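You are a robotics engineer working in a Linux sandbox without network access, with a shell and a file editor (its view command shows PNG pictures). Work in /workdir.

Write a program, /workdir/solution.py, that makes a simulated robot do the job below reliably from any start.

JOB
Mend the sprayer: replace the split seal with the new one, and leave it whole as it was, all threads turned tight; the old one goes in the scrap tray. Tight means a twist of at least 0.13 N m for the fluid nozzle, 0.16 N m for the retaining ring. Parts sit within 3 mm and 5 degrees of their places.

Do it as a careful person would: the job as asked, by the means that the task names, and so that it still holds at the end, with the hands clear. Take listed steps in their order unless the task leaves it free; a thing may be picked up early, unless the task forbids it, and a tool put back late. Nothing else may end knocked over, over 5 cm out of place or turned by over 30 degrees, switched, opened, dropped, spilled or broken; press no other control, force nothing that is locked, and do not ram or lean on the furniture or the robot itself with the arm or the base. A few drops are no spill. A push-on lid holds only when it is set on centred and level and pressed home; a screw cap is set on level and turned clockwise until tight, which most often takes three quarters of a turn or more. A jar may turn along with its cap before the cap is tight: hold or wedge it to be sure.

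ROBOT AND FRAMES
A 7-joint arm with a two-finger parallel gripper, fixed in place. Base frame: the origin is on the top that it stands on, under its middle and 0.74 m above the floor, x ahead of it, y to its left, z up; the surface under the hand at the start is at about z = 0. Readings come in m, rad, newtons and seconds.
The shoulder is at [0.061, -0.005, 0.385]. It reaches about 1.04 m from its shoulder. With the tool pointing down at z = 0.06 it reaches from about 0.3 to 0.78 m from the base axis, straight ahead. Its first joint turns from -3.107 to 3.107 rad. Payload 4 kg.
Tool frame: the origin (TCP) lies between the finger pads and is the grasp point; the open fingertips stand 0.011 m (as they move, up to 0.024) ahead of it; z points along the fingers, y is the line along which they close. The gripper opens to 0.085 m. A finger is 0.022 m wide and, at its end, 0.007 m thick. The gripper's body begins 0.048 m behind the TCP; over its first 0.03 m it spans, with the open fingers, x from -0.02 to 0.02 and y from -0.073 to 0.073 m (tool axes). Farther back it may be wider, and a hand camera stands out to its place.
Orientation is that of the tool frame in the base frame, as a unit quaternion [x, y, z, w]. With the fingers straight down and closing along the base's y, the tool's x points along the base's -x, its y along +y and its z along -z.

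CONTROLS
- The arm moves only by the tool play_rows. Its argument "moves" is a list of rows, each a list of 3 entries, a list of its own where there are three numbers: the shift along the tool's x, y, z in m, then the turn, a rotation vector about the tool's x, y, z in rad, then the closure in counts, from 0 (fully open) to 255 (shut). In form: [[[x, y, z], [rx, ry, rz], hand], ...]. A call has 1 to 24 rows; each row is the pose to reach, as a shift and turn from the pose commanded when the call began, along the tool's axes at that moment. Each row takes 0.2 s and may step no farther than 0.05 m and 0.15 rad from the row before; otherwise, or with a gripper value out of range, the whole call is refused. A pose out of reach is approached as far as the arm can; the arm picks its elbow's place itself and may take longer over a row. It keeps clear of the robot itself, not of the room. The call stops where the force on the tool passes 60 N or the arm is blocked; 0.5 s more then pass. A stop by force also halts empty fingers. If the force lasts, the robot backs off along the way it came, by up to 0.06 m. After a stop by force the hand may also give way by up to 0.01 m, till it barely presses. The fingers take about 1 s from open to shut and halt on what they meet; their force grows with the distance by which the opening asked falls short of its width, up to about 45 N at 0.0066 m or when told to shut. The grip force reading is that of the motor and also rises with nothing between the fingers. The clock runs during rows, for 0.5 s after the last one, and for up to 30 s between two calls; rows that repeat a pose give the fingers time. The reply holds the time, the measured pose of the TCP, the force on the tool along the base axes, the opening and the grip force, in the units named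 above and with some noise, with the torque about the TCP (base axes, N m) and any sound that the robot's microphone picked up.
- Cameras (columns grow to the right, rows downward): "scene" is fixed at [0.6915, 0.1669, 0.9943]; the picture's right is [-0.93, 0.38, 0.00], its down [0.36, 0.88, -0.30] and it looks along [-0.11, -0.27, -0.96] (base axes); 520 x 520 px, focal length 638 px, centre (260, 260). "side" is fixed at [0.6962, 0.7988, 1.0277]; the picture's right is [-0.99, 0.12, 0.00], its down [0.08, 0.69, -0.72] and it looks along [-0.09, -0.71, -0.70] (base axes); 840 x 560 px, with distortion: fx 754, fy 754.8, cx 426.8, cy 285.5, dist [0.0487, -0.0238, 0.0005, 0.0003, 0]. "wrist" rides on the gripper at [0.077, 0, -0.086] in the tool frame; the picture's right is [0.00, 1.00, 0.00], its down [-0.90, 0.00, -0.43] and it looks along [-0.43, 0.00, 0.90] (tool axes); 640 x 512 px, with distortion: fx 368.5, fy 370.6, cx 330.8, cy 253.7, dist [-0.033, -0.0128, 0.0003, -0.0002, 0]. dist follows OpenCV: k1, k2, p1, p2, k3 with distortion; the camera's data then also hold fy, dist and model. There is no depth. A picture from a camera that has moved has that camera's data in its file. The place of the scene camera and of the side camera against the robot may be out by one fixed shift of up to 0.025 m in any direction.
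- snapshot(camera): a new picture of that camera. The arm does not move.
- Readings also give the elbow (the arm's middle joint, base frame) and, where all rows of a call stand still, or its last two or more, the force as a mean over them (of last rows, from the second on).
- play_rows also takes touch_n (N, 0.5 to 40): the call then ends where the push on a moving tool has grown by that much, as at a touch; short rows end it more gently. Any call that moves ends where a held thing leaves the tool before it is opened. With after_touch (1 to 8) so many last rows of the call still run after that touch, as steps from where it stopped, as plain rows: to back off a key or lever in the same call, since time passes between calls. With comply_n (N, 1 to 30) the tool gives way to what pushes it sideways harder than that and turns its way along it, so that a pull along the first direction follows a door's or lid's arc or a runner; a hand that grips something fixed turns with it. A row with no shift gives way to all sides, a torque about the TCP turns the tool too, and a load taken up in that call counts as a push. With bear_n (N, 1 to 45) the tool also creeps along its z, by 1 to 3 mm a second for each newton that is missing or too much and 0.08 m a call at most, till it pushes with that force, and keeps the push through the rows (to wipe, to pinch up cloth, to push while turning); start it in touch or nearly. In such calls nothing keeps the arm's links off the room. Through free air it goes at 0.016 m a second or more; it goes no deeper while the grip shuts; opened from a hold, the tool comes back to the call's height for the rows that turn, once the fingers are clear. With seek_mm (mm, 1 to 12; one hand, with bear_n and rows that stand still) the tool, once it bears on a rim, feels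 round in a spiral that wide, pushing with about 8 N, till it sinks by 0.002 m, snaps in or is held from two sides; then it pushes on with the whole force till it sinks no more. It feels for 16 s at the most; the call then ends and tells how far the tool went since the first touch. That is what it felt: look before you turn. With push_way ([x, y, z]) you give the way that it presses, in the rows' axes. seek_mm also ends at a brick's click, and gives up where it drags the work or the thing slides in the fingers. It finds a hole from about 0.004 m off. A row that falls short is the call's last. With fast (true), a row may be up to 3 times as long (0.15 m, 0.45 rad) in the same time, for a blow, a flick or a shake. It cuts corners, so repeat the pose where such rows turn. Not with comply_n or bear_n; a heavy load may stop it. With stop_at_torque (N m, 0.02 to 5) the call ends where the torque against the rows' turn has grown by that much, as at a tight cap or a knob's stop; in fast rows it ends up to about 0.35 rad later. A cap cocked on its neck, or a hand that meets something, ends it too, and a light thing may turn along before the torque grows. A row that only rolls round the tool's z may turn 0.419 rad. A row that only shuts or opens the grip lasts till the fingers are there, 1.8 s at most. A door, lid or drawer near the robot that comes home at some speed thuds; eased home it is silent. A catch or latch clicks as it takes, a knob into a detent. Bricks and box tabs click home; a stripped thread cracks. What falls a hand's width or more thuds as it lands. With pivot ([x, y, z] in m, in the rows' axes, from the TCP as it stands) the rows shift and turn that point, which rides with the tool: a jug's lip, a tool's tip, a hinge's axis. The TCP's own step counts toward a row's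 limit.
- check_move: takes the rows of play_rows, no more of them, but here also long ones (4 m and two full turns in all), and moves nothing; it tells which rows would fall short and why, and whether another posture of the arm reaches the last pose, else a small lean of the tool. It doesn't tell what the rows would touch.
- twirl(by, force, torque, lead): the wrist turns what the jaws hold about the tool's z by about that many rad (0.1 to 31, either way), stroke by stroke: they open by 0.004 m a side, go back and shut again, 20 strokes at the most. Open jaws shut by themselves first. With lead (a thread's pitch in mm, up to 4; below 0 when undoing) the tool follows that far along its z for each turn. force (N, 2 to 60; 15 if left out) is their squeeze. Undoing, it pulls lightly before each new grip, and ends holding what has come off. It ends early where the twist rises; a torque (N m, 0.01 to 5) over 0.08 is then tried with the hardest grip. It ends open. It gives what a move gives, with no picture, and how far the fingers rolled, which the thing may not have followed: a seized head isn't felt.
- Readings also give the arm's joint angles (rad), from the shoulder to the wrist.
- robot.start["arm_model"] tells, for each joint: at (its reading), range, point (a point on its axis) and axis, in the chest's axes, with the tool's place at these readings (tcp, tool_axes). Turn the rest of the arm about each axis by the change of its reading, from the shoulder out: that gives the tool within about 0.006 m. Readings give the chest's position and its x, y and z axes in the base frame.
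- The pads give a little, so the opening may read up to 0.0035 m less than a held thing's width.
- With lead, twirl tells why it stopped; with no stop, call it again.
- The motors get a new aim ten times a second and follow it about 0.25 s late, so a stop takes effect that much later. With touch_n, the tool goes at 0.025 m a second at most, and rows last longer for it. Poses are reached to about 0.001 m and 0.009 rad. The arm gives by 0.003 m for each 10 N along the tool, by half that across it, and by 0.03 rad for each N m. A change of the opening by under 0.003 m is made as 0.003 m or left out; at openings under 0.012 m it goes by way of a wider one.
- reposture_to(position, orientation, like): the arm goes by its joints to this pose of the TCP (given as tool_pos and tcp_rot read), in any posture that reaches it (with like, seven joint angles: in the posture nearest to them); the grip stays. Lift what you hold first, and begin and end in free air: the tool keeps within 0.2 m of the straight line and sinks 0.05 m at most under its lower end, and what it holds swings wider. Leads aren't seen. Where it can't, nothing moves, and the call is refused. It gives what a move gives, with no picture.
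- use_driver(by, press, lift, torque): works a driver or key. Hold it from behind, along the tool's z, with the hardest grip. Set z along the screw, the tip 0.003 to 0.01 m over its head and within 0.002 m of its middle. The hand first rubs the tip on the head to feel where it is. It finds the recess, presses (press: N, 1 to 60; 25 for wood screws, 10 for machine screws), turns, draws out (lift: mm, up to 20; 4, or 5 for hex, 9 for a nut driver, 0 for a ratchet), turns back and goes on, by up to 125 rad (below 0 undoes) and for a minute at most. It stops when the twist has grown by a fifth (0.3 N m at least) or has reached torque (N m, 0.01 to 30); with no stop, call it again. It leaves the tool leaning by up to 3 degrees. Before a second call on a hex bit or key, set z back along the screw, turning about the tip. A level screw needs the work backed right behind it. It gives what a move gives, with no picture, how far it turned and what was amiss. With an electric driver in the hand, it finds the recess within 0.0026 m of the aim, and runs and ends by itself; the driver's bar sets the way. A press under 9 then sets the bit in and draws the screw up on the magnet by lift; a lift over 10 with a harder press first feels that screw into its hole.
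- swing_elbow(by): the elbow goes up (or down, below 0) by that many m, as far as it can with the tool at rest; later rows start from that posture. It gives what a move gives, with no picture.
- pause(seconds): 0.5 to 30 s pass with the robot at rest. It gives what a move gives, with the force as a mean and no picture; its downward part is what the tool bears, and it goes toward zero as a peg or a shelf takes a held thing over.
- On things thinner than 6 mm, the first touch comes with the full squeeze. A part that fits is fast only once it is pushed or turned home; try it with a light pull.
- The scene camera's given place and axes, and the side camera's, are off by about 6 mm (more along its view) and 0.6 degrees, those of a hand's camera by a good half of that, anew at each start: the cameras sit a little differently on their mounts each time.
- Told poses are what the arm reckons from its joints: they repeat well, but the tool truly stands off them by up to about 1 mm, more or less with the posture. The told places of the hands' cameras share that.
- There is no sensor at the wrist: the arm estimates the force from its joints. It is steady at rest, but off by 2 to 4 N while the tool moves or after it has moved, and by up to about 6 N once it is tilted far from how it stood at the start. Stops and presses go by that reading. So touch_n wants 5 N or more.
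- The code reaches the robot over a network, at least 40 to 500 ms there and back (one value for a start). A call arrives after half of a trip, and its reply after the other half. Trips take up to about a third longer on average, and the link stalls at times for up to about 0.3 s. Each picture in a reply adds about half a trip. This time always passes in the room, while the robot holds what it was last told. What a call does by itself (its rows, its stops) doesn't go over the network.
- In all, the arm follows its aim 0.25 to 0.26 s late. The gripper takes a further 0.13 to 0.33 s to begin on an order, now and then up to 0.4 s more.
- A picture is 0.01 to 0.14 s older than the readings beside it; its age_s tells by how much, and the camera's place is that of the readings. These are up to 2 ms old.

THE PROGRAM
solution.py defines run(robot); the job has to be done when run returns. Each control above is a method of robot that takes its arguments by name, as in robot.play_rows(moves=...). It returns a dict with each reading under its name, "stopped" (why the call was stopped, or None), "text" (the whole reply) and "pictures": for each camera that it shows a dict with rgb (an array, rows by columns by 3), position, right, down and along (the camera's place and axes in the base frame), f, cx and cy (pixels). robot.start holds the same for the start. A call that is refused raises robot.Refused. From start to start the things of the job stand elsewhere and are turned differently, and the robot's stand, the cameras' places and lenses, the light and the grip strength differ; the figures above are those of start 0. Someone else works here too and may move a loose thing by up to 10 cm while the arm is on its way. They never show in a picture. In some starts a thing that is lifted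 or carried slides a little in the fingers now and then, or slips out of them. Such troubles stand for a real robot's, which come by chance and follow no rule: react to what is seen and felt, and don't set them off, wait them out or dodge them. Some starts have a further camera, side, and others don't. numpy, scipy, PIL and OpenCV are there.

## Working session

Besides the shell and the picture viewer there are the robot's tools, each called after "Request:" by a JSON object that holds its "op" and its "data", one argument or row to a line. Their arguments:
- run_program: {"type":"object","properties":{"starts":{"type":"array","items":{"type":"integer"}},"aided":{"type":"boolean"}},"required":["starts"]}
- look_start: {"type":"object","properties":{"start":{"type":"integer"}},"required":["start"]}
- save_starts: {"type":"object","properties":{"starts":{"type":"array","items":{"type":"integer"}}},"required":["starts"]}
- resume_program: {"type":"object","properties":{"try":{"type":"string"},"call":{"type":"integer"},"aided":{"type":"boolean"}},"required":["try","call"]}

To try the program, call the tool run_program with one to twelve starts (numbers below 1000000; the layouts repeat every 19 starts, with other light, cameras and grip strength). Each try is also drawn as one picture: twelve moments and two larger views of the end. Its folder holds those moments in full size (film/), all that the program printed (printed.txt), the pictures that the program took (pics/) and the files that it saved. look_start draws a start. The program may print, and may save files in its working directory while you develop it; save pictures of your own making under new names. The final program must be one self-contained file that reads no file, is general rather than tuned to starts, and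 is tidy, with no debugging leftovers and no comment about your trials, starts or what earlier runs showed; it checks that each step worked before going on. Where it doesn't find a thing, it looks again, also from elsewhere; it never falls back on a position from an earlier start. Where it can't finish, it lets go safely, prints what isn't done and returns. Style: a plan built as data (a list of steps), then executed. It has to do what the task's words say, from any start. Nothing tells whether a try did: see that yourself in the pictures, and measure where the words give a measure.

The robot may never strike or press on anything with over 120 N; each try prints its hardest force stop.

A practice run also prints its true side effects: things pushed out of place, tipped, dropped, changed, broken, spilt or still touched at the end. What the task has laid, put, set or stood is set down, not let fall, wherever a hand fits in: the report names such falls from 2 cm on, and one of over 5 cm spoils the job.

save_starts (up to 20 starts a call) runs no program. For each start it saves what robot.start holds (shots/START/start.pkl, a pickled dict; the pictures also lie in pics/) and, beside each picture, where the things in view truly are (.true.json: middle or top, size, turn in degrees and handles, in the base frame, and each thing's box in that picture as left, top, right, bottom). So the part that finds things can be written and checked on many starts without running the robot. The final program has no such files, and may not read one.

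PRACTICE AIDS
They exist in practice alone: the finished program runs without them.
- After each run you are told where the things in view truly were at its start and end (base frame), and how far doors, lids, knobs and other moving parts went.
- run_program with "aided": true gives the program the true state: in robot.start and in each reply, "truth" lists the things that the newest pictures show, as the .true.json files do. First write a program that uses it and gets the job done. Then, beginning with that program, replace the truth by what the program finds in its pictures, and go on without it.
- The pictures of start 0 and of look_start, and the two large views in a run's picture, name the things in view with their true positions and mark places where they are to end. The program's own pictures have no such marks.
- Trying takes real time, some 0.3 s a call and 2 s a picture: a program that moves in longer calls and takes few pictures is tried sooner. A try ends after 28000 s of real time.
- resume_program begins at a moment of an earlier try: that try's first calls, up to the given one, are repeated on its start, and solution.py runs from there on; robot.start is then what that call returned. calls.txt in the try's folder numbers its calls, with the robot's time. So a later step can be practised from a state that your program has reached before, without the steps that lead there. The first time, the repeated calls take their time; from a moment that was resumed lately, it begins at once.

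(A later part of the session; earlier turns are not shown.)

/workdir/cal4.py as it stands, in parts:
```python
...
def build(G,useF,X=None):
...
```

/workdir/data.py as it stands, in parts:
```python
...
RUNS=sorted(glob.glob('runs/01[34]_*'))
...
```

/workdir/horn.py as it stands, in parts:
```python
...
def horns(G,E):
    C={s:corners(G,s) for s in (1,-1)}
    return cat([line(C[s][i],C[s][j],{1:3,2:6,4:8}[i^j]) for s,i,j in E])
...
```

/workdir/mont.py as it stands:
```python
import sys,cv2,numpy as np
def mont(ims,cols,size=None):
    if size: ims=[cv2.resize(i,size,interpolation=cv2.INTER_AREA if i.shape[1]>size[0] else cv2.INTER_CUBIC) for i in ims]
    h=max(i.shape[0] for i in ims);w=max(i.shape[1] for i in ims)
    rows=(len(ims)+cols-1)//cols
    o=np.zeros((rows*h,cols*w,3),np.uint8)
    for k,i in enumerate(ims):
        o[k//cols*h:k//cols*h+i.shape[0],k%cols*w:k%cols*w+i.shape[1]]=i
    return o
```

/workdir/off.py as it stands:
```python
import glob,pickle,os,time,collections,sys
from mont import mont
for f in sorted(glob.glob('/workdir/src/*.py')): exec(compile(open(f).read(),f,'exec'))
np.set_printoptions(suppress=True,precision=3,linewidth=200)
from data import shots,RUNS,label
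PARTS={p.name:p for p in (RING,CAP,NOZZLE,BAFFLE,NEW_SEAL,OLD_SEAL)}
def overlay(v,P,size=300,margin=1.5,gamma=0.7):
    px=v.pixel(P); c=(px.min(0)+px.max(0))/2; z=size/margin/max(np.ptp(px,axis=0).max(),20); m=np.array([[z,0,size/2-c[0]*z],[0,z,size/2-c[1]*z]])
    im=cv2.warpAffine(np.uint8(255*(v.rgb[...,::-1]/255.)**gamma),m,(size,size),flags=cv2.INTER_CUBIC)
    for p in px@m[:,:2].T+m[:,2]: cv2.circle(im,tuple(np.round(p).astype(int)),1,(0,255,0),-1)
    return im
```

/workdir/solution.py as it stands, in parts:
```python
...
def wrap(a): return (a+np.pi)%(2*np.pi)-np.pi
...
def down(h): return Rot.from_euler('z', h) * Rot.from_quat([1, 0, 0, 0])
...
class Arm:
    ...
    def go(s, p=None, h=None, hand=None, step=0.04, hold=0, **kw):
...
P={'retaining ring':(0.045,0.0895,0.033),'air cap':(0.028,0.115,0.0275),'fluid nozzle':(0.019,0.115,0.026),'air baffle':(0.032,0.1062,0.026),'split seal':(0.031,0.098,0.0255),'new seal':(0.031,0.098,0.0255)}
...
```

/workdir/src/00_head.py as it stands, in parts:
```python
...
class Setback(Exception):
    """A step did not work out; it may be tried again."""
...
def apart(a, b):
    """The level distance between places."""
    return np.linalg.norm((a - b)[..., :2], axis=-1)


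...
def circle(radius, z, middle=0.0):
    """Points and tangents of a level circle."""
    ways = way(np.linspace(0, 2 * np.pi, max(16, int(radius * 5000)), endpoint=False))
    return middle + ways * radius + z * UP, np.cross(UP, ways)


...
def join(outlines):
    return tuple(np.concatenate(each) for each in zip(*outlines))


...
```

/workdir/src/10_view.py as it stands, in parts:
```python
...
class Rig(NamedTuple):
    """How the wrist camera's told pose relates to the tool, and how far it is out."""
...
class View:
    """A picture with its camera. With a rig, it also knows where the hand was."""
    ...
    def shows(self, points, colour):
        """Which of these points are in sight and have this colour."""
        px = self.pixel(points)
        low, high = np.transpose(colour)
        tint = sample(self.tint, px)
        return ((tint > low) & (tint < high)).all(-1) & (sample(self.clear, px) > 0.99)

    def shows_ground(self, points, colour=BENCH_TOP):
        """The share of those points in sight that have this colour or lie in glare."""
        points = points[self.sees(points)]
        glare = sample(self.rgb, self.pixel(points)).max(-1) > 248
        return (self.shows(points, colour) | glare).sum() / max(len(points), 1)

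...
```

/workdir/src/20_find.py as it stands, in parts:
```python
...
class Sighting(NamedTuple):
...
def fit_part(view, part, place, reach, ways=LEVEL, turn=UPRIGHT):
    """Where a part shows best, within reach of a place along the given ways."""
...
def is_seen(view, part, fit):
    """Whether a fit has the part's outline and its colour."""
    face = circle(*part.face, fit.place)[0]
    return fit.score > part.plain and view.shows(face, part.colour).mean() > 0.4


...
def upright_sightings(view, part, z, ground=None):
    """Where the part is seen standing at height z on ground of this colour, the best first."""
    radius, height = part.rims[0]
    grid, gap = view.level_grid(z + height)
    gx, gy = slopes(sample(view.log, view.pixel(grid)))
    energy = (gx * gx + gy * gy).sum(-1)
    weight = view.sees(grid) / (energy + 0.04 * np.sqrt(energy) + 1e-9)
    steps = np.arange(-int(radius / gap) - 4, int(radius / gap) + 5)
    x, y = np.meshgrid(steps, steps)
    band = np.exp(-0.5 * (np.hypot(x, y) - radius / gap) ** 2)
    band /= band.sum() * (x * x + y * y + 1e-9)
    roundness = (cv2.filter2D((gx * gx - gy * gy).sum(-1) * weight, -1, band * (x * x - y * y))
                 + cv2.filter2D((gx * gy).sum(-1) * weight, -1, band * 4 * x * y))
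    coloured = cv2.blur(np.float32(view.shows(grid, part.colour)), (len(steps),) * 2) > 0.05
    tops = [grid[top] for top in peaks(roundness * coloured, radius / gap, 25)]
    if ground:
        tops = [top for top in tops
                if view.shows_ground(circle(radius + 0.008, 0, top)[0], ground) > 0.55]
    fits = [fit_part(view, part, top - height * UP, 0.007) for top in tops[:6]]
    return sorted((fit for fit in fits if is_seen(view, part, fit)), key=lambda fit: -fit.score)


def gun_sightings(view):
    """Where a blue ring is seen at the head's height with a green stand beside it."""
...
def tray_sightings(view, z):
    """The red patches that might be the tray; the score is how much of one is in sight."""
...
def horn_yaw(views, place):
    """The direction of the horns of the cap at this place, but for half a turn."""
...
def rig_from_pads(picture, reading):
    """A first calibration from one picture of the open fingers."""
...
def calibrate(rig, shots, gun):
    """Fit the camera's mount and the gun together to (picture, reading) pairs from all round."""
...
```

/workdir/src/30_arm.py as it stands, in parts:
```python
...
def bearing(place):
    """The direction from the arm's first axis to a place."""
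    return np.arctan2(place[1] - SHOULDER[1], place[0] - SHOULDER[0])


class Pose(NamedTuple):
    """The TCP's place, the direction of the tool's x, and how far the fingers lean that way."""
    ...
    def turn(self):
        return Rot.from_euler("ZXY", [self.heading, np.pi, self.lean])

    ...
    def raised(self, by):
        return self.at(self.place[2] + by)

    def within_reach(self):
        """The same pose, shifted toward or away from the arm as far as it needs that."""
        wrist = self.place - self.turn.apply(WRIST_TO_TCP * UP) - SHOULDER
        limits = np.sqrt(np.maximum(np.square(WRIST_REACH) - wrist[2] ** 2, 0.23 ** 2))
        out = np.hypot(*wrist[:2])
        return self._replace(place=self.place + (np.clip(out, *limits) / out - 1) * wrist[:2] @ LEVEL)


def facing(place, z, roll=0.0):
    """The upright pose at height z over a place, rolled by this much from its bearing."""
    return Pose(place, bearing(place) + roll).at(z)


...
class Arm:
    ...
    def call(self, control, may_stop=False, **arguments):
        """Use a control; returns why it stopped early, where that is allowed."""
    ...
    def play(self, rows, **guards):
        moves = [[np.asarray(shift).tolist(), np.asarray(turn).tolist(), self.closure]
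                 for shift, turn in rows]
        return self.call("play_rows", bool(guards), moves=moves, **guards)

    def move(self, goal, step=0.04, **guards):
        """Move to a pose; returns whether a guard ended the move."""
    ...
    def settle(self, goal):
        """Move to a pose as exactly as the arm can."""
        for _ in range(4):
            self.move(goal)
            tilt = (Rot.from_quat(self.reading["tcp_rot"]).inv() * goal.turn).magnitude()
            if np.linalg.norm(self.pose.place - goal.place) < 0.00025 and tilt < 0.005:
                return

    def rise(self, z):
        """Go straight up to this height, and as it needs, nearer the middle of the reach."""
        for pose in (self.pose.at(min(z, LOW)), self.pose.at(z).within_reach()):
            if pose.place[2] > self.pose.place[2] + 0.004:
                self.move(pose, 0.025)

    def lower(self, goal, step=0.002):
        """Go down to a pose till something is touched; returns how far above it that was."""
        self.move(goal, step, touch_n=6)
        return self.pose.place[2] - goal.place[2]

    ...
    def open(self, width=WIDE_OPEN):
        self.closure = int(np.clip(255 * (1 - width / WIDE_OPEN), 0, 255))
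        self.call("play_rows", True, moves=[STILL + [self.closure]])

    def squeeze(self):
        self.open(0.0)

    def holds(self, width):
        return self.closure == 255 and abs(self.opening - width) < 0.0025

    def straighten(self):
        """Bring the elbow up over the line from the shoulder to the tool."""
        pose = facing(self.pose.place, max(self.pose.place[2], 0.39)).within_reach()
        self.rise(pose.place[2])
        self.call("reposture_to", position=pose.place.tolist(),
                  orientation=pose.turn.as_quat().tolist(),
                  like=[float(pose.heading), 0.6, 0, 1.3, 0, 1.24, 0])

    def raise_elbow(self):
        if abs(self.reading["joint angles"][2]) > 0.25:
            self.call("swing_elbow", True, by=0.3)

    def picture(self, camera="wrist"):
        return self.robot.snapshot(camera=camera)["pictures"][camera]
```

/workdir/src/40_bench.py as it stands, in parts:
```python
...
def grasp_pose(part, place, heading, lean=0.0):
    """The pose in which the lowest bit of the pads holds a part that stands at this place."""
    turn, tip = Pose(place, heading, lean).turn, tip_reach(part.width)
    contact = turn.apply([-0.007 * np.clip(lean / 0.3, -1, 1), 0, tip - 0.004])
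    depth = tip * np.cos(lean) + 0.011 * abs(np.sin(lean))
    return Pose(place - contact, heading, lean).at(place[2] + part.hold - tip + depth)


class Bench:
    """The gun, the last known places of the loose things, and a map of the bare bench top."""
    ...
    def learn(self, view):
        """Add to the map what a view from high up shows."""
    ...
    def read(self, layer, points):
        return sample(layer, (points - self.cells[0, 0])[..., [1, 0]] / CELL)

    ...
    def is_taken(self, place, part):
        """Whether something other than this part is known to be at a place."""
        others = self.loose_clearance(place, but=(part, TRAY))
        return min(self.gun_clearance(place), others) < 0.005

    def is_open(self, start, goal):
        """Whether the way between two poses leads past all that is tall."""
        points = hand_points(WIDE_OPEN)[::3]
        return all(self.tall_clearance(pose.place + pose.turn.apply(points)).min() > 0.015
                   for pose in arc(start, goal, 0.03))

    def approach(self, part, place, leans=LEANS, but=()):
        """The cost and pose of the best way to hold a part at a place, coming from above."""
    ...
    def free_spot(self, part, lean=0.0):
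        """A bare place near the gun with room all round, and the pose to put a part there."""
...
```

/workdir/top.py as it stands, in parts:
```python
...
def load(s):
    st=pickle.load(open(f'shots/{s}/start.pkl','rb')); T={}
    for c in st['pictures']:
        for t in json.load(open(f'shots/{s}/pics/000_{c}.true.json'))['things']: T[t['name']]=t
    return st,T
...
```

View /workdir/v/s.png

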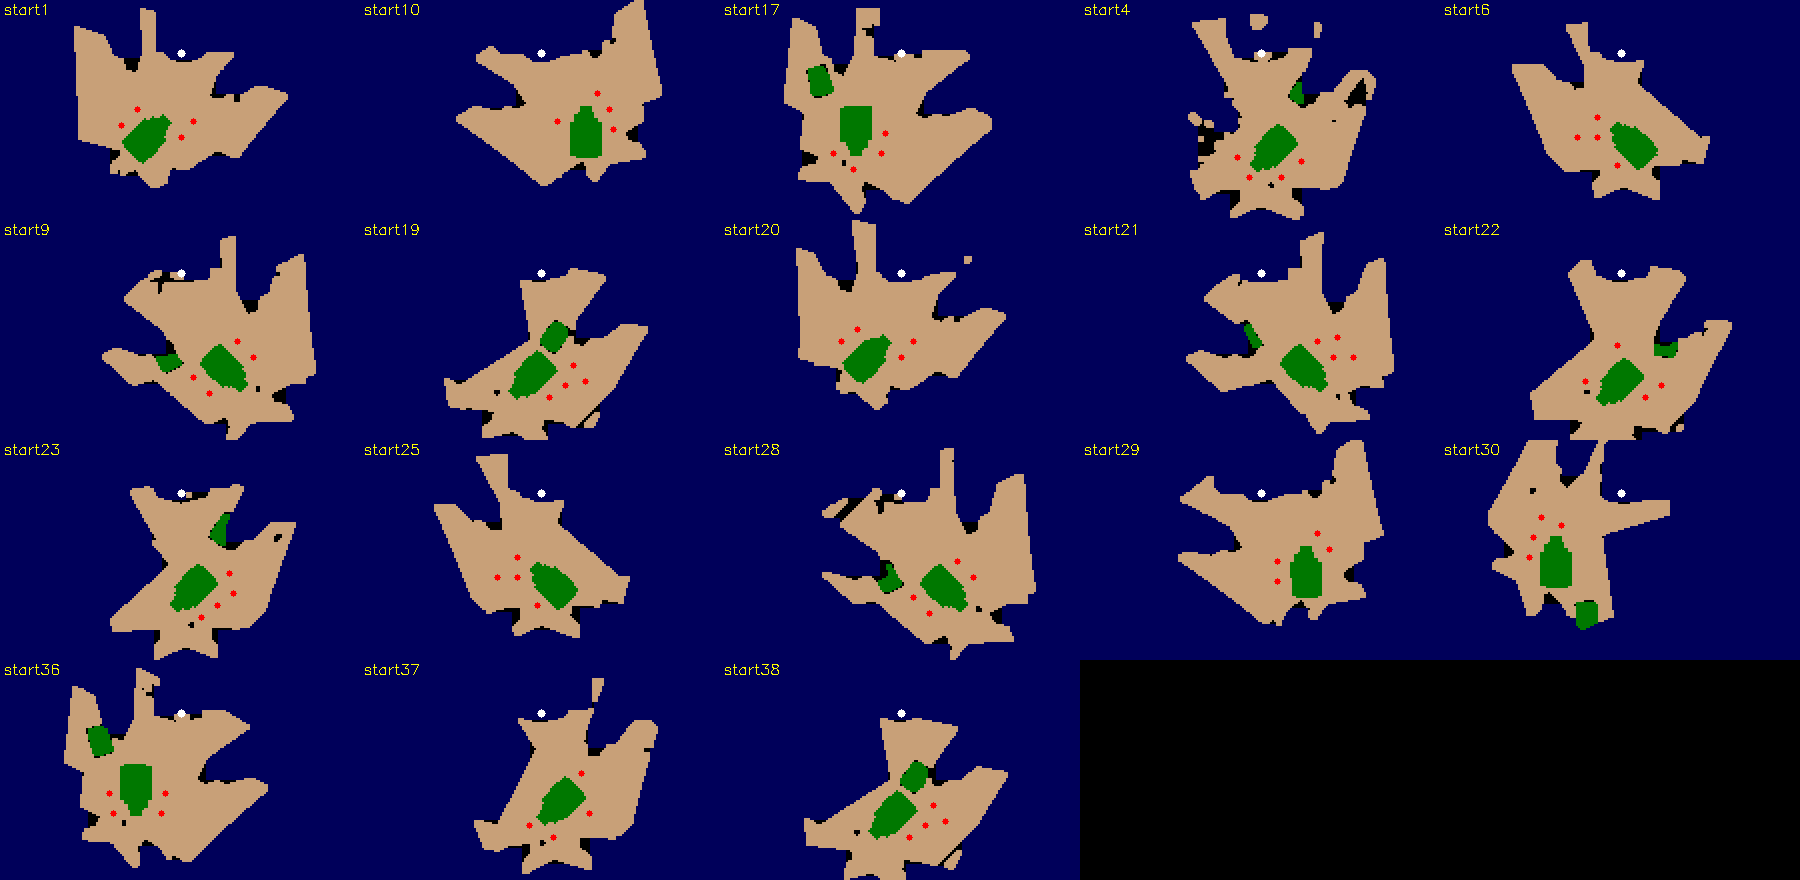

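```bash
cd /workdir && cat > src/50_look.py <<'E'


# ---------------------------------------------------------------- looking round

HOVER = 0.045  # the hand looks at a thing from this far over its grasp
GAPE = 0.02    # and is this much wider open than the thing


class Scout:
    """Takes the hand about, and finds things with its camera."""

    def __init__(self, robot):
        self.arm = Arm(robot)
        self.fixed_cameras = [name for name in robot.start["pictures"] if name != "wrist"]
        self.rig = self.bench_tint = self.bench = None

    def look(self):
        view = View(self.arm.picture(), self.rig, self.arm.opening, self.bench_tint)
        if self.bench and view.hand_place[2] > HIGH - 0.01:
            self.bench.learn(view)
        return view

    def travel(self, goal):
        """Go to a pose: directly if it is close by, or else up, across and down."""
        start, z = self.arm.pose, goal.place[2]
        if apart(start.place, goal.place) < 0.02 and (start.turn.inv() * goal.turn).magnitude() < 0.2:
            self.arm.rise(z)
        else:
            z = max(z, LOW)
            if not (self.bench and self.bench.is_open(start.at(max(start.place[2], z)), goal.at(z))):
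                z = max(z, HIGH)
            self.arm.rise(z)
            self.arm.raise_elbow()
            self.arm.move(goal.at(z).within_reach())
            if z > LOW > goal.place[2]:
                self.arm.move(goal.at(LOW))
        self.arm.move(goal, 0.025)

    def search(self, sightings, near=None):
        """Sightings by the wrist camera: round a place, where fixed cameras hint, then all over."""
        def lookouts():
            if near is not None:
                yield near
            for camera in self.fixed_cameras:
                yield from (hint.place for hint in sightings(View(self.arm.picture(camera)))[:2])
            yield from SHOULDER + 0.5 * way(np.array([0, 0.8, 1.6, -0.8, -1.6]))

        for place in lookouts():
            for roll in (0, 2.1, -2.1):
                self.travel(facing(place, HIGH, roll).within_reach())
                yield from sightings(self.look())

    def survey(self):
        """Find the gun, calibrate the wrist camera on it and map the bench round it."""
        self.bench = self.bench_tint = None
        self.arm.open()
        self.arm.straighten()
        self.rig = rig_from_pads(self.arm.picture(), self.arm.reading)
        gun = next(self.search(gun_sightings), None)
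        if gun is None:
            raise Setback("the gun is nowhere to be seen")
        shots = []
        for z, roll in ((HIGH, 0), (HIGH, 1.25), (HIGH, 2.5), (0.18, 2.1), (0.18, 0), (0.18, -2.1),
                        (HIGH, -2.5), (HIGH, -1.25)):
            pose = facing(gun.place, z, roll)
            self.arm.move(pose.at(self.arm.pose.place[2]))
            self.arm.move(pose)
            shots.append((self.arm.picture(), self.arm.reading))
        self.rig, gun = calibrate(self.rig, shots, gun)
        views = [View(picture, self.rig, WIDE_OPEN) for picture, _ in shots]
        self.bench_tint = np.median([view.usual_tint for view in views], 0)
        self.bench = Bench(gun)
        for view in views:
            self.bench.learn(view)

    def loose_sightings(self, view, part):
        return [fit for fit in upright_sightings(view, part, self.bench.level, BENCH_TOP)
                if not self.bench.is_taken(fit.place, part)]

    def inspect(self, part, place):
        """Follow a part from this place till the hand hovers over it; returns its grasp."""
        self.arm.open(part.width + GAPE)
        for _ in range(4):
            _, pose = self.bench.approach(part, place)
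            if pose is None:
                return None
            self.travel(pose.raised(HOVER))
            view = self.look()
            fit = fit_part(view, part, place, 0.004)
            if not is_seen(view, part, fit):
                fit = next(iter(self.loose_sightings(view, part)), None)
            if fit is None:
                return None
            self.bench.places[part] = fit.place
            if apart(fit.place, place) < 0.004:
                return grasp_pose(part, fit.place, pose.heading, pose.lean)
            place = fit.place
        return None

    def find(self, part):
        """Find a part that stands on the bench and hover over it; returns its grasp."""
        last = self.bench.places.get(part)
        found = self.search(lambda view: self.loose_sightings(view, part), last)
        for place in itertools.chain([] if last is None else [last], (fit.place for fit in found)):
            pose = self.inspect(part, place)
            if pose:
                return pose
        raise Setback(f"the {part.name} is not found standing within reach")

    def find_tray(self):
        found = self.search(lambda view: tray_sightings(view, self.bench.level),
                            self.bench.places.get(TRAY))
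        for tray in found:
            if tray.score > 0.9:
                self.bench.places[TRAY] = tray.place
                return
        raise Setback("the scrap tray is nowhere to be seen")

    def height_on_gun(self, part):
        """How far over its seat a part shows on the gun."""
        seat, fits = self.bench.seat(part), []
        self.arm.open(part.width + 2 * GAPE)
        for roll in (0, 1.5, -1.5):
            self.travel(facing(seat, max(seat[2] + part.hold + 0.02, 0.165), roll))
            fits.append(fit_part(self.look(), part, seat + 0.003 * UP, 0.006, UP[None]))
            if fits[-1].score > part.plain:
                return fits[-1].place[2] - seat[2]
        return np.inf

    def cap_error(self):
        """The angle from the gun's long axis to the line of the cap's horns."""
        seat, views = self.bench.seat(CAP), []
        self.arm.open()
        for roll in (0.8, -0.8):
            self.travel(facing(seat, 0.175, roll))
            views.append(self.look())
        return wrap(horn_yaw(views, seat) - self.bench.gun.turn.as_rotvec()[2], np.pi)
E
cat > src/60_work.py <<'E'


# ---------------------------------------------------------------- the work

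STROKE = 5.0  # how far the wrist turns a part in one grip


class Mender(Scout):
    """Handles the parts."""

    def __init__(self, robot):
        super().__init__(robot)
        self.on_gun = {RING, CAP, NOZZLE, BAFFLE, OLD_SEAL}  # the parts that are or may be there
        self.held = self.offset = None                       # the loose part in the hand, and where

    def release(self):
        self.held = None
        self.arm.open(self.arm.opening + GAPE)

    def grip(self, part, pose):
        """Go down to a pose and shut the fingers; returns whether the part is between them."""
        if self.arm.lower(pose, 0.005) > 0.002:
            raise Setback(f"the fingers met something on their way to the {part.name}")
        self.arm.settle(pose)
        self.arm.squeeze()
        return self.arm.holds(part.width)

    def offset_in_hand(self, part, offset):
        """The held part's place in the tool frame, refined from a guess."""
        view = self.look()
        fit = fit_part(view, part, view.hand_place + view.hand_turn.apply(offset), 0.004)
        return view.hand_turn.inv().apply(fit.place - view.hand_place)

    def stroke(self, part, turned, angle, **guards):
        """Grip a threaded part afresh, when it is turned so far from tight, and turn it on."""
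        pose = facing(self.bench.seat(part), self.bench.seat(part)[2] + part.hold, angle / 2)
        pose = pose.raised(turned / (2 * np.pi) * part.pitch)
        self.arm.open(part.width + 0.008)
        self.arm.roll(self.arm.pose.heading - pose.heading)
        self.arm.move(pose)
        self.arm.squeeze()
        return self.arm.roll(angle, part.pitch, **guards)

    def lift_off(self, part):
        """Undo a part and lift it off the gun; returns False if it isn't there."""
        seat = self.bench.seat(part)
        pose = facing(seat, seat[2] + part.hold)
        self.arm.open(part.width + GAPE)
        self.travel(pose.at(max(pose.place[2] + 0.02, 0.165)))
        if not self.grip(part, pose):
            self.release()
            return False
        for turned in np.arange(0, THREAD, STROKE) if part.pitch else ():
            self.stroke(part, turned, -STROKE)
        self.bench.places[part] = self.bench.gun.place
        if self.arm.move(self.arm.pose.raised(0.012), 0.003, touch_n=10):
            raise Setback(f"the {part.name} doesn't come off")
        self.held = part
        self.arm.rise(LOW)
        return True

    def pick(self, part):
        """Pick a part up from the bench."""
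        pose = self.find(part)
        if not self.grip(part, pose):
            raise Setback(f"the fingers missed the {part.name}")
        self.held = part
        self.on_gun.add(part)
        guess = pose.turn.inv().apply(self.bench.places[part] - self.arm.pose.place)
        self.offset = self.offset_in_hand(part, guess)
        self.arm.rise(LOW)

    def take(self, part):
        """Get a part into the hand, from the gun or the bench."""
        if not (part in self.on_gun and self.lift_off(part)):
            self.pick(part)

    def set_down(self, pose):
        """Lower the held part from its hover till it stands, and let go."""
        gap = self.arm.lower(pose.raised(-0.006), 0.003)
        if gap > 0.018:
            raise Setback(f"something is in the way of the {self.held.name}")
        self.on_gun.discard(self.held)
        self.release()
        self.arm.move(pose.raised(HOVER), 0.025)

    def park(self):
        """Stand the held part on a free spot of the bench."""
        part, lean = self.held, self.arm.pose.lean
        spot, pose = self.bench.free_spot(part, lean if abs(lean) > 0.05 else 0.0)
        self.bench.places[part] = spot
        self.travel(pose.raised(HOVER))
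        self.set_down(pose)
        view = self.look()
        fit = fit_part(view, part, spot, 0.004)
        if not is_seen(view, part, fit):
            raise Setback(f"the {part.name} doesn't show where it was put")
        self.bench.places[part] = fit.place

    def mount(self, part):
        """Lower the held part onto the gun till it rests on its seat or its thread."""
        seat = self.bench.seat(part)
        pose = Pose(seat, bearing(seat))
        pose = pose._replace(place=seat - pose.turn.apply(self.offset * [1, 0, 1]))
        entry = pose.raised(part.entry - part.seat + 0.004)
        self.travel(entry.raised(0.008))
        if np.linalg.norm(self.offset_in_hand(part, self.offset) - self.offset) > 0.0008:
            raise Setback(f"the {part.name} has slid in the fingers")
        self.arm.settle(entry)
        highest = 0.002 + (0.001 + part.pitch * THREAD / (2 * np.pi)) * (part.pitch > 0)
        for attempt in range(3):
            self.arm.lower(self.arm.pose.at(pose.place[2] - 0.004))
            if self.arm.pose.place[2] - pose.place[2] < highest:
                self.held = None
                return
            if attempt == 0:
                self.arm.play([STILL] * 4, bear_n=10, seek_mm=3)
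        raise Setback(f"the {part.name} doesn't go on")

    # The steps of the plan.

    def take_off(self, part):
        self.take(part)
        self.park()

    def scrap(self, part):
        self.take(part)
        for _ in range(4):
            place = self.bench.places[TRAY]
            _, pose = self.bench.approach(part, place, but=(TRAY,))
            if pose is None:
                raise Setback("the scrap tray is out of reach")
            self.travel(pose.at(0.13))
            trays = tray_sightings(self.look(), self.bench.level)
            if trays and trays[0].score > 0.7 and apart(trays[0].place, place) < 0.02:
                break
            self.find_tray()
        else:
            raise Setback("the scrap tray is not where it seemed")
        self.bench.places[part] = place
        self.arm.move(pose.raised(HOVER), 0.025)
        self.set_down(pose)
        if not upright_sightings(self.look(), part, place[2], TRAY_RED):
            raise Setback(f"the {part.name} doesn't show in the tray")

    def put_on(self, part):
        if part in self.on_gun:
            self.take_off(part)
        self.pick(part)
        while abs(self.arm.pose.lean) > 0.05:
            self.park()
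            self.pick(part)
        self.mount(part)
        del self.bench.places[part]
        if part.pitch:
            self.arm.move(self.arm.pose.raised(0.0005))
            self.arm.roll(STROKE / 2, part.pitch)
            for left in np.arange(THREAD - STROKE / 2, STROKE, -STROKE):
                if self.stroke(part, left, STROKE, stop_at_torque=0.4):
                    break
        self.release()
        if self.height_on_gun(part) > 0.002:
            raise Setback(f"the {part.name} doesn't sit on its seat")

    def tighten(self, part):
        seat = self.bench.seat(part)
        pose = facing(seat, seat[2] + part.hold + 0.0003)
        self.travel(pose.at(0.165))
        if not self.grip(part, pose):
            raise Setback(f"the {part.name} is not on the gun")
        stopped = self.arm.call("twirl", True, by=8, force=20, lead=1000 * part.pitch, torque=0.25)
        if "twist" not in (stopped or ""):
            raise Setback(f"the {part.name} doesn't get tight")
        self.arm.move(pose)
        for _ in range(2):
            self.arm.squeeze()
            self.arm.roll(0.3, stop_at_torque=0.35)
            self.arm.call("pause", seconds=1)
            self.arm.open(part.width + 0.008)
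            self.arm.call("pause", seconds=1)
        if self.height_on_gun(part) > 0.0015:
            raise Setback(f"the {part.name} doesn't sit on its seat")

    def align_cap(self):
        """Turn the cap by its horns till they lie along the gun."""
        seat, yaw = self.bench.seat(CAP), self.bench.gun.turn.as_rotvec()[2]
        for _ in range(4):
            error = self.cap_error()
            if abs(error) < np.radians(1.5):
                return
            pose = facing(seat, seat[2] + 0.0488, wrap(yaw + error / 2 - bearing(seat), np.pi))
            start, end = (pose._replace(heading=pose.heading + s * error / 2) for s in (1, -1))
            self.arm.open(0.035)
            self.travel(start.raised(0.012))
            self.arm.lower(start, 0.005)
            self.arm.settle(start)
            self.arm.squeeze()
            self.arm.settle(end)
            self.arm.open(0.035)
        raise Setback("the cap's horns don't stay along the gun")

    def check_cap(self):
        if abs(self.cap_error()) > np.radians(3.5):
            raise Setback("the cap has turned")

    def withdraw(self):
        self.arm.open()
        self.arm.rise(HIGH)

    def recover(self):
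        """Get the hand empty and clear after a setback."""
        if self.held and self.arm.holds(self.held.width):
            self.arm.rise(LOW)
            self.park()
        elif self.held:
            self.bench.places[self.held] = self.arm.pose.at(self.bench.level).place
        self.release()
        self.arm.rise(LOW)
E
cat > src/70_plan.py <<'E'


# ---------------------------------------------------------------- the plan

PLAN = [
    ("find the gun", Mender.survey),
    ("find the new seal", Mender.find, NEW_SEAL),
    ("find the scrap tray", Mender.find_tray),
    ("take off the retaining ring", Mender.take_off, RING),
    ("take off the air cap", Mender.take_off, CAP),
    ("take off the fluid nozzle", Mender.take_off, NOZZLE),
    ("take off the air baffle", Mender.take_off, BAFFLE),
    ("put the split seal in the scrap tray", Mender.scrap, OLD_SEAL),
    ("put on the new seal", Mender.put_on, NEW_SEAL),
    ("put on the air baffle", Mender.put_on, BAFFLE),
    ("screw on the fluid nozzle", Mender.put_on, NOZZLE),
    ("tighten the fluid nozzle", Mender.tighten, NOZZLE),
    ("put on the air cap", Mender.put_on, CAP),
    ("set the cap's horns along the gun", Mender.align_cap),
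    ("screw on the retaining ring", Mender.put_on, RING),
    ("tighten the retaining ring", Mender.tighten, RING),
    ("check the cap", Mender.check_cap),
    ("take the hand away", Mender.withdraw),
]
ATTEMPTS = 4


def works(what, action, *arguments):
    try:
        action(*arguments)
    except Setback as setback:
        print(f"Setback ({what}): {setback}")
        return False
    return True


def run(robot):
    mender = Mender(robot)
    for number, (what, action, *arguments) in enumerate(PLAN):
        for _ in range(ATTEMPTS):
            if works(what, action, mender, *arguments):
                break
            any(works("clear the hand", mender.recover) for _ in range(ATTEMPTS))
        else:
            works("take the hand away", mender.withdraw)
            print("Not done:", "; ".join(step[0] for step in PLAN[number:]))
            return
    print("The sprayer is mended.")
E
cat > dev.py <<'E'


# ================= development logging (not part of the final program)
import pickle as _pk, sys as _sys, traceback as _tb, builtins as _bi
np.set_printoptions(suppress=True, precision=4, linewidth=220)
_LOG = None; _K = {}; _M = [None]; _N = [0, 0]; _T = [0.0]
def L(*a):
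    _bi.print('%6.1f #%d' % (_T[0], _N[0]), *a, file=_LOG, flush=True)
def print(*a):
    L('PRINT', *a); _bi.print('%.0f' % _T[0], *[str(x)[:150] for x in a])
def _tr(n):
    t = _K.get(n)
    return None if t is None else (t.get('centre', t.get('top')), t.get('yaw'), t.get('tilt'))
class _Proxy:
    def __init__(s, r):
        s._r = r; s.start = r.start; s.Refused = r.Refused; s._last = r.start; s._ref = None; s._upd(r.start)
    def _upd(s, rep):
        m = _M[0]; held = m.held.name if m and m.held else None
        for t in rep.get('truth', []):
            c = np.array(t.get('centre', t.get('top'))); k = _K.get(t['name'])
            if t['name'] == held and 'tool_pos' in rep:
                o = Rot.from_quat(rep['tcp_rot']).inv().apply(c - rep['tool_pos']) * 1000
                if s._ref is None or s._ref[0] != held: s._ref = held, o
                if np.abs(o - s._ref[1]).max() > 1.8: L('SLID', held, (o - s._ref[1]).round(1), t['tilt'], c); s._ref = held, o
            elif k is not None and t['name'] != held and np.linalg.norm(k['c'] - c) > 0.016: L('MOVED', t['name'], k['c'], c, t.get('tilt'))
            _K[t['name']] = dict(t, c=c)
        if not held: s._ref = None
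    def __getattr__(s, name):
        def f(**kw):
            _N[0] += 1
            rep = getattr(s._r, name)(**kw)
            if name == 'snapshot':
                m = _M[0]; pic = dict(rep['pictures'][kw['camera']]); _N[1] += 1
                _pk.dump((pic, {k: v for k, v in s._last.items() if k not in ('pictures', 'text')}, rep.get('truth', []), m and m.held and m.held.name), open('p%04d.pkl' % _N[0], 'wb'))
            else:
                s._last = rep; _T[0] = rep['clock']
                extra = {k: v for k, v in kw.items() if k != 'moves'}
                L('  .', name[:5], len(kw.get('moves', [])), extra or '', rep['tool_pos'], 'F', rep['ft_force'], 'Tz', rep['torque'][2], 'w', rep['width'], 'j', rep['joint angles'][2::4], (rep['stopped'] or '')[:110])
                if name in ('twirl', 'swing_elbow') or 'seek_mm' in kw or 'sound' in rep['text'] or 'heard' in rep['text']:
                    skip = ('clock', 'tool_pos', 'tcp_rot', 'ft_force', 'torque:', 'width', 'grasp_force', 'joint angles', 'elbow', 'chest', 'mean', 'joints')
                    L('   |', ' | '.join(l for l in rep['text'].split('\n') if not l.startswith(skip)))
            s._upd(rep)
            return rep
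        return f
def _short(x):
    if isinstance(x, Part): return x.name
    if isinstance(x, Pose): return 'P(%s h%.3f l%.2f)' % (x.place, x.heading, x.lean)
    if isinstance(x, Sighting): return 'S(%s %.2f)' % (x.place, x.score)
    if isinstance(x, (list, tuple)): return '[' + ', '.join(map(_short, x)) + ']'
    if isinstance(x, (View, Scout, Bench)): return ''
    if isinstance(x, float): return '%.4f' % x
    return str(x)
def _wrap(owner, name):
    g = owner[name] if isinstance(owner, dict) else getattr(owner, name)
    def f(*a, **k):
        r = g(*a, **k); p = [x for x in a if isinstance(x, Part)] or ([CAP] if 'cap' in name else [])
        L(name, ' '.join(map(_short, a)), '->', _short(r), _tr(p[0].name) if p else '')
        return r
    if isinstance(owner, dict): owner[name] = f
    else: setattr(owner, name, f)
for _n in ('offset_in_hand', 'height_on_gun', 'cap_error', 'inspect', 'mount', 'loose_sightings', 'grip', 'set_down'): _wrap(Mender, _n)
for _n in ('gun_sightings', 'tray_sightings', 'is_seen'): _wrap(globals(), _n)
_wrap(Bench, 'free_spot')
_works = works
def works(what, action, *a):
    if a and isinstance(a[0], Mender): _M[0] = a[0]
    L('STEP', what); r = _works(what, action, *a); m = _M[0]
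    if m.bench:
        _pk.dump((tuple(m.rig), tuple(m.bench.gun), m.bench_tint, m.bench.bare, m.bench.low), open('cal.pkl', 'wb'))
        if what == 'find the gun': L('GUN', m.bench.gun.place, np.degrees(m.bench.gun.turn.as_rotvec()[2]), m.bench.gun.score, _tr('air cap'))
    return r
_run = run
def run(robot):
    global _LOG
    _LOG = open('log.txt', 'w')
    try: _run(_Proxy(robot))
    except Exception: L(_tb.format_exc()); _bi.print(_tb.format_exc()[-900:])
    for n in _K: L('END', n, _tr(n))
E
cat > build.sh <<'E'
#!/bin/bash
# usage: build.sh [dev files...]
cd /workdir; cat src/*.py "$@" > solution.py; python -c "import ast;ast.parse(open('solution.py').read())"; wc -l solution.py
E
chmod +x build.sh
python - <<'E'
s=open('/workdir/src/20_find.py').read()
s=s.replace('''    face = circle(*part.face, fit.place)[0]
    return fit.score > part.plain and view.shows(face, part.colour).mean() > 0.4''','''    face = circle(*part.face, fit.place)[0]
    return fit.score > part.plain and view.share(face, part.colour) > 0.4''')
s=s.replace("view.shows_ground(circle(radius + 0.008, 0, top)[0], ground) > 0.55","view.share(circle(part.section[:, 0].max() + 0.008, 0, top)[0], ground) > 0.55")
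open('/workdir/src/20_find.py','w').write(s)
s=open('/workdir/src/10_view.py').read()
s=s.replace("def shows_ground(self, points, colour=BENCH_TOP):","def share(self, points, colour):")
open('/workdir/src/10_view.py','w').write(s)
E
cat > t5.py <<'E'
from off import *
from top import load
M=pickle.load(open('M3.pkl','rb'))
for d in RUNS:
    rig,gun,tint=M[d]; rig=Rig(*rig); gun=Sighting(*gun); o=[]
    for S in (shots(d,'cal')[1:],shots(d,'gun air cap')[:1],shots(d,'gun air cap')[1:],shots(d,'gun retaining ring')):
        if S: o.append(np.degrees(wrap(horn_yaw([View(s[1],rig,s[2]['width'],tint) for s in S],gun.place+CAP.seat*UP)-np.radians(S[0][3]['air cap']['yaw']),np.pi)))
    h=[]
    for n,p in PARTS.items():
        for s in shots(d,'gun '+n):
            v=View(s[1],rig,s[2]['width'],tint); f=fit_part(v,p,gun.place+(p.seat+0.003)*UP,0.006,UP[None]); h.append('%s %.1f %.2f'%(n[-4:],(f.place[2]-p.seat-gun.place[2])*1e3,f.score))
    print(d[9:],np.round(o,1),' | '.join(h))
for s in list(range(23))+[26,34,35,38,57,1000]:
    st,T=load(s); o=[]
    for c in ('scene','side'):
        if c in st['pictures']:
            v=View(st['pictures'][c])
            for F,n in ((gun_sightings(v),'air cap'),(upright_sightings(v,NEW_SEAL,0,BENCH_TOP),'new seal'),(tray_sightings(v,0),'gun scrap')):
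                o.append([int(1e3*apart(f.place,np.array(T[n].get('centre',T[n].get('top'))))) if n in T else -1 for f in F])
    print(s,o)
E
python t5.py
```

```text
start1 [ 0.   1.   1.  -0.5] ring 0.8 0.66 |  cap -1.0 0.71 |  cap 1.1 0.74 | zzle -0.2 0.76 | zzle -0.3 0.72 | ffle -0.4 0.78 | ffle 0.1 0.80 | seal -0.3 0.65 | seal -0.1 0.58
start10 [0.  1.5 0.5 0. ] ring 0.6 0.68 |  cap 0.7 0.69 |  cap 0.9 0.73 | zzle -0.2 0.74 | zzle -0.2 0.74 | ffle -1.0 0.79 | ffle 0.1 0.72 | seal -2.6 0.59 | seal -0.7 0.56
start17 [ 0.  -0.5  0.   0. ] ring 0.3 0.60 |  cap -0.4 0.69 |  cap -0.2 0.67 | zzle 0.3 0.65 | zzle -0.3 0.70 | ffle -0.3 0.72 | ffle 0.4 0.73 | seal -1.7 0.69 | seal 0.2 0.57
start4 [ 0.5 -4.   1.5 -1. ] ring 1.2 0.60 |  cap 0.9 0.53 |  cap -1.2 0.63 | zzle 0.6 0.66 | zzle 0.8 0.68 | ffle 0.1 0.73 | ffle -1.0 0.72 | seal 0.8 0.67 | seal 0.4 0.61
start6 [-1.  -0.5 -1.5 -2.5] ring 1.3 0.65 |  cap 0.6 0.69 |  cap 1.1 0.68 | zzle 0.4 0.68 | zzle 0.3 0.71 | ffle -0.0 0.77 | ffle -0.7 0.79 | seal 1.0 0.66 | seal -0.1 0.69
start9 [1. 1.]  cap 0.6 0.64 | zzle 0.0 0.74 | zzle 1.0 0.68 | ffle -0.2 0.69 | ffle 6.7 0.39 | seal -4.9 0.48 | seal 0.3 0.63
start19 [ 0.   1.  -0.5  1. ] ring 1.1 0.63 |  cap -0.1 0.62 |  cap -0.0 0.55 | zzle -0.0 0.66 | zzle 0.1 0.67 | ffle -0.6 0.74 | ffle 0.3 0.72 | seal 0.3 0.70 | seal -0.7 0.56
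start20 [0. 0. 1. 0.] ring 1.3 0.67 |  cap -0.3 0.63 |  cap -0.8 0.72 | zzle 0.0 0.76 | zzle 0.9 0.73 | ffle -0.7 0.78 | ffle -0.7 0.74 | seal 0.5 0.63 | seal -0.5 0.61
start21 [ 0.5  0.  -0.5 -0.5] ring 0.9 0.60 |  cap 0.9 0.71 |  cap 1.1 0.68 | zzle 0.4 0.75 | zzle 0.1 0.73 | ffle -0.7 0.68 | ffle -1.3 0.68 | seal 1.2 0.67 | seal 0.6 0.56
start22 [ 1.   6.5  1.  -0.5] ring 1.0 0.61 |  cap 0.9 0.50 |  cap -0.0 0.55 | zzle 0.2 0.64 | zzle 0.1 0.66 | ffle -0.3 0.73 | ffle 1.1 0.70 | seal 0.7 0.72 | seal 0.4 0.57
start23 [-0.5  0.5  1.   1. ] ring 0.9 0.63 |  cap -0.6 0.62 |  cap -0.7 0.66 | zzle -0.0 0.68 | zzle -0.2 0.68 | ffle -0.8 0.73 | ffle 0.8 0.73 | seal 1.0 0.67 | seal -0.8 0.58
start25 [-0.5 -1.5 -0.5 -1. ] ring 0.8 0.65 |  cap 0.1 0.66 |  cap 0.5 0.65 | zzle 0.3 0.68 | zzle 0.1 0.66 | ffle -0.7 0.76 | ffle 0.4 0.75 | seal 0.0 0.58 | seal -0.9 0.67
start28 [0.  2.5 0.  0. ] ring 1.1 0.59 |  cap 0.1 0.58 |  cap 1.4 0.56 | zzle 1.1 0.62 | zzle 1.0 0.64 | ffle 0.3 0.67 | ffle 1.1 0.68 | seal 2.4 0.67 | seal 0.8 0.62
start29 [0.  0.5 1.  2. ] ring 1.5 0.66 |  cap 1.3 0.68 |  cap 0.1 0.63 | zzle 0.2 0.75 | zzle 0.7 0.74 | ffle -0.1 0.75 | ffle -0.3 0.72 | seal 1.1 0.64 | seal -0.5 0.66
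start30 [-1.   4.5 -3.   1.5] ring 2.2 0.66 |  cap -0.4 0.58 |  cap -0.1 0.59 | zzle 0.0 0.70 | zzle -0.5 0.72 | ffle -0.6 0.79 | ffle -0.0 0.79 | seal -0.5 0.63 | seal -0.3 0.66
start36 [0. 0.]  cap -0.0 0.72
start37 [-0.5  1.5  2.   2. ] ring 0.5 0.61 |  cap 0.1 0.58 |  cap 0.8 0.55 | zzle 0.1 0.61 | zzle -0.4 0.69 | ffle -1.0 0.69 | ffle -1.5 0.71 | seal 0.2 0.67 | seal -0.9 0.61
start38 [ 0.5 -1.  -0.5 -1. ] ring 0.9 0.64 |  cap 0.5 0.58 |  cap -1.0 0.66 | zzle 0.6 0.70 | zzle -0.0 0.73 | ffle -0.2 0.76 | ffle 0.6 0.77 | seal -0.9 0.71 | seal -0.2 0.62
0 [[8], [7], [8], [7], [], [7]]
1 [[18], [17], [19], [28], [], [32]]
2 [[23], [25], [26], [7], [], [6]]
3 [[16], [17], [20], [15], [], [16]]
4 [[14], [13], [17], [26], [], [27]]
5 [[16], [15], [21], [17], [], [19]]
6 [[16], [20], [18], [], [], [20]]
7 [[26], [22], [31], [18], [], [19]]
8 [[11], [10], [13], [21], [], [27]]
9 [[11], [13], [], [4], [], [3]]
10 [[18], [17], [24], [], [], [14]]
11 [[10], [11], [11], [17], [], [17]]
12 [[10], [9], [13], [19], [], [19]]
13 [[8], [11], [6], [15], [], [15]]
14 [[11], [11], [10], [], [], [3]]
15 [[7], [7], [9], [5], [7], [7]]
16 [[15], [18, 412], [13], [16], [], [13, 1057]]
17 [[15], [14], [15], [3], [], [4]]
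18 [[16], [15], [17], [10], [9], [9]]
19 [[12], [12], [12], [13], [], [11]]
20 [[10], [17], [10], [11], [], [8, 1025]]
21 [[13], [13], [15], [], [], [14]]
22 [[23], [24, 471, 266], [24], [19], [], [19]]
26 [[23], [27, 559, 479], [28], [5], [], [2]]
34 [[14], [10], [16], [15], [], [18]]
35 [[9], [12], [11], [14], [], [10, 1060]]
38 [[18], [18], [22], [21], [], [22]]
57 [[23], [25], [25], [], [], [9]]
1000 [[26], [27], [28], [], [], [13, 1189]]
```

```bash
cd /workdir && python - <<'E'
s=open('src/50_look.py').read()
i=s.index('    def height_on_gun')
s=s[:i]+'''    def views_of_head(self):
        """Two close views of the gun's head, from opposite sides."""
        first, second = (facing(self.bench.gun.place, 0.172, roll * np.pi) for roll in (0.5, -0.5))
        if self.arm.pose.heading < bearing(first.place):
            first, second = second, first
        self.arm.open()
        self.travel(first)
        view = self.look()
        self.arm.move(second)
        return view, self.look()

    def height_on_gun(self, part):
        """How far over its seat a part shows on the gun."""
        seat = self.bench.seat(part)
        fits = [fit_part(view, part, seat + 0.002 * UP, 0.005, UP[None])
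                for view in self.views_of_head()]
        if np.mean([fit.score for fit in fits]) < part.plain - 0.1:
            return np.inf
        return np.mean([fit.place[2] for fit in fits]) - seat[2]

    def cap_error(self):
        """The angle from the gun's long axis to the line of the cap's horns."""
        yaw = horn_yaw(self.views_of_head(), self.bench.seat(CAP))
        return wrap(yaw - self.bench.gun.turn.as_rotvec()[2], np.pi)
'''
open('src/50_look.py','w').write(s)
E
./build.sh dev.py
```

```text
1299 solution.py
```

Request:
{"op": "run_program", "data": {
  "starts": [0,7,8,13,14,16],
  "aided": true
}}

```text
start 0: the program ran to its end; ended at 923 s after 480 calls; force stops 0; side effects: none; picture: runs/015_start0/film.png
truly, at the start (base frame, m): new seal middle [0.656, -0.217, 0.004], turned -150.0 degrees; air cap middle [0.619, -0.088, 0.13], turned 135.0 degrees; retaining ring middle [0.619, -0.088, 0.107], turned 135.0 degrees; gun scrap top [0.391, 0.065, 0.004], turned 144.0 degrees; gun leaflet middle [0.428, -0.281, 0.133], turned 123.0 degrees
truly, at the end (base frame, m): new seal middle [0.619, -0.088, 0.102], turned -124.0 degrees; air cap middle [0.618, -0.088, 0.13], turned 135.0 degrees; fluid nozzle middle [0.619, -0.088, 0.126], turned 91.0 degrees; retaining ring middle [0.619, -0.088, 0.107], turned 82.0 degrees; split seal middle [0.39, 0.066, 0.008], turned 154.0 degrees; gun scrap top [0.391, 0.065, 0.004], turned 144.0 degrees; gun leaflet middle [0.428, -0.281, 0.133], turned 123.0 degrees; scrap tray middle [0.391, 0.065, 0.013], turned 144.0 degrees
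923 The sprayer is mended.

start 7: the program ran to its end; ended at 1053 s after 509 calls; force stops 0; side effects: none; picture: runs/015_start7/film.png
truly, at the start (base frame, m): new seal middle [0.137, 0.83, 0.004], turned 10.0 degrees; air cap middle [0.225, 0.5, 0.13], turned -90.0 degrees; fluid nozzle middle [0.225, 0.5, 0.126], turned -90.0 degrees; retaining ring middle [0.225, 0.5, 0.107], turned -90.0 degrees; gun scrap top [0.325, 0.144, 0.004], turned -115.0 degrees; scrap tray middle [0.325, 0.144, 0.013], turned -115.0 degrees
truly, at the end (base frame, m): new seal middle [0.225, 0.499, 0.102], turned -5.0 degrees; air cap middle [0.225, 0.5, 0.13], turned -91.0 degrees; fluid nozzle middle [0.225, 0.5, 0.126], turned 142.0 degrees; retaining ring middle [0.225, 0.5, 0.107], turned -152.0 degrees; split seal middle [0.325, 0.141, 0.008], turned -134.0 degrees; gun scrap top [0.325, 0.144, 0.004], turned -115.0 degrees
452 Setback (put on the new seal): the new seal has slid in the fingers
727 Setback (tighten the fluid nozzle): the fluid nozzle doesn't get tight
1053 The sprayer is mended.

start 8: the program ran to its end; ended at 580 s after 364 calls; force stops 0; side effects: none; picture: runs/015_start8/film.png
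truly, at the start (base frame, m): new seal middle [0.621, -0.047, 0.004], turned 29.0 degrees; air cap middle [0.583, 0.018, 0.13], turned 135.0 degrees; retaining ring middle [0.583, 0.018, 0.107], turned 135.0 degrees; gun scrap top [0.345, 0.229, 0.004], turned 112.0 degrees; gun leaflet middle [0.339, -0.189, 0.133], turned 127.0 degrees
truly, at the end (base frame, m): new seal middle [0.583, 0.018, 0.102], turned 109.0 degrees; air baffle middle [0.584, 0.017, 0.111], turned 135.0 degrees; air cap middle [0.661, 0.14, 0.016], turned 147.0 degrees; fluid nozzle middle [0.68, -0.079, 0.011], turned 51.0 degrees; retaining ring middle [0.56, -0.12, 0.017], turned 43.0 degrees; split seal middle [0.344, 0.228, 0.008], turned 173.0 degrees; gun scrap top [0.345, 0.229, 0.004], turned 112.0 degrees; gun leaflet middle [0.339, -0.189, 0.133], turned 127.0 degrees
465 Setback (screw on the fluid nozzle): the fluid nozzle has slid in the fingers
498 Setback (screw on the fluid nozzle): the fluid nozzle has slid in the fingers
530 Setback (screw on the fluid nozzle): the fluid nozzle has slid in the fingers
562 Setback (screw on the fluid nozzle): the fluid nozzle has slid in the fingers
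580 Not done: screw on the fluid nozzle; tighten the fluid nozzle; put on the air cap; set the cap's horns along the gun; screw on the retaining ring; tighten the r

start 13: the program ran to its end; ended at 656 s after 368 calls; force stops 0; side effects: none; picture: runs/015_start13/film.png
truly, at the start (base frame, m): new seal middle [0.701, -0.251, 0.004], turned 70.0 degrees; air cap middle [0.513, 0.089, 0.13], turned 135.0 degrees; fluid nozzle middle [0.513, 0.089, 0.126], turned 135.0 degrees; retaining ring middle [0.513, 0.089, 0.107], turned 135.0 degrees; gun scrap top [0.14, 0.233, 0.004], turned 121.0 degrees
truly, at the end (base frame, m): new seal middle [0.513, 0.089, 0.102], turned 118.0 degrees; air baffle middle [0.513, 0.089, 0.111], turned 135.0 degrees; air cap middle [0.618, 0.001, 0.016], turned 124.0 degrees; fluid nozzle middle [0.569, 0.236, 0.011], turned 109.0 degrees; retaining ring middle [0.501, -0.04, 0.017], turned 43.0 degrees; split seal middle [0.139, 0.226, 0.008], turned -144.0 degrees; gun scrap top [0.14, 0.233, 0.004], turned 121.0 degrees
494 Setback (screw on the fluid nozzle): stopped in row 8: the held thing left the tool; the commanded pose is now the measured one
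583 Setback (screw on the fluid nozzle): the fingers missed the fluid nozzle
608 Setback (screw on the fluid nozzle): the fluid nozzle has slid in the fingers
644 Setback (screw on the fluid nozzle): the fluid nozzle has slid in the fingers
649 Setback (clear the hand): stopped in row 4: the held thing left the tool; the commanded pose is now the measured one
656 Not done: screw on the fluid nozzle; tighten the fluid nozzle; put on the air cap; set the cap's horns along the gun; screw on the retaining ring; tighten the r

start 14: the program ran to its end; ended at 1080 s after 532 calls; force stops 0; side effects: gun seal worn on the floor; gun seal worn was dropped, not set down; picture: runs/015_start14/film.png
truly, at the start (base frame, m): new seal middle [0.358, 0.341, 0.004], turned 131.0 degrees; air cap middle [0.4, 0.225, 0.13], turned 0.0 degrees; retaining ring middle [0.4, 0.225, 0.107], turned 0.0 degrees; gun scrap top [0.792, 0.298, 0.004], turned 28.0 degrees
truly, at the end (base frame, m): new seal middle [0.358, 0.341, 0.004], turned 131.0 degrees; air baffle middle [0.461, 0.0, 0.005], turned -34.0 degrees; air cap middle [0.26, 0.28, 0.016], turned 21.0 degrees; fluid nozzle middle [0.499, 0.08, 0.011], turned -104.0 degrees; retaining ring middle [0.399, 0.08, 0.017], turned -97.0 degrees; gun scrap top [0.792, 0.298, 0.004], turned 28.0 degrees
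451 Setback (put the split seal in the scrap tray): the scrap tray is not where it seemed
564 Setback (put the split seal in the scrap tray): stopped in row 4: the held thing left the tool; the commanded pose is now the measured one
817 Setback (put the split seal in the scrap tray): the split seal is not found standing within reach
1076 Setback (put the split seal in the scrap tray): the split seal is not found standing within reach
1080 Not done: put the split seal in the scrap tray; put on the new seal; put on the air baffle; screw on the fluid nozzle; tighten the fluid nozzle; put on the air

start 16: the program ran to its end; ended at 923 s after 546 calls; force stops 0; side effects: none; picture: runs/015_start16/film.png
truly, at the start (base frame, m): new seal middle [0.3, -0.029, 0.004], turned 101.0 degrees; air cap middle [0.325, 0.35, 0.13], turned 90.0 degrees; fluid nozzle middle [0.325, 0.35, 0.126], turned 90.0 degrees; retaining ring middle [0.325, 0.35, 0.107], turned 90.0 degrees; gun scrap top [0.322, 0.631, 0.004], turned 116.0 degrees
truly, at the end (base frame, m): new seal middle [0.325, 0.349, 0.102], turned 160.0 degrees; air cap middle [0.325, 0.35, 0.13], turned 90.0 degrees; fluid nozzle middle [0.325, 0.35, 0.126], turned 30.0 degrees; retaining ring middle [0.325, 0.35, 0.107], turned 19.0 degrees; split seal middle [0.323, 0.631, 0.008], turned 105.0 degrees; gun scrap top [0.322, 0.631, 0.004], turned 116.0 degrees; gun leaflet middle [0.0, 0.47, 0.133], turned 102.0 degrees; scrap tray middle [0.322, 0.631, 0.013], turned 116.0 degrees
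456 Setback (screw on the fluid nozzle): the fluid nozzle has slid in the fingers
852 Setback (tighten the retaining ring): the retaining ring doesn't sit on its seat
923 The sprayer is mended.
```

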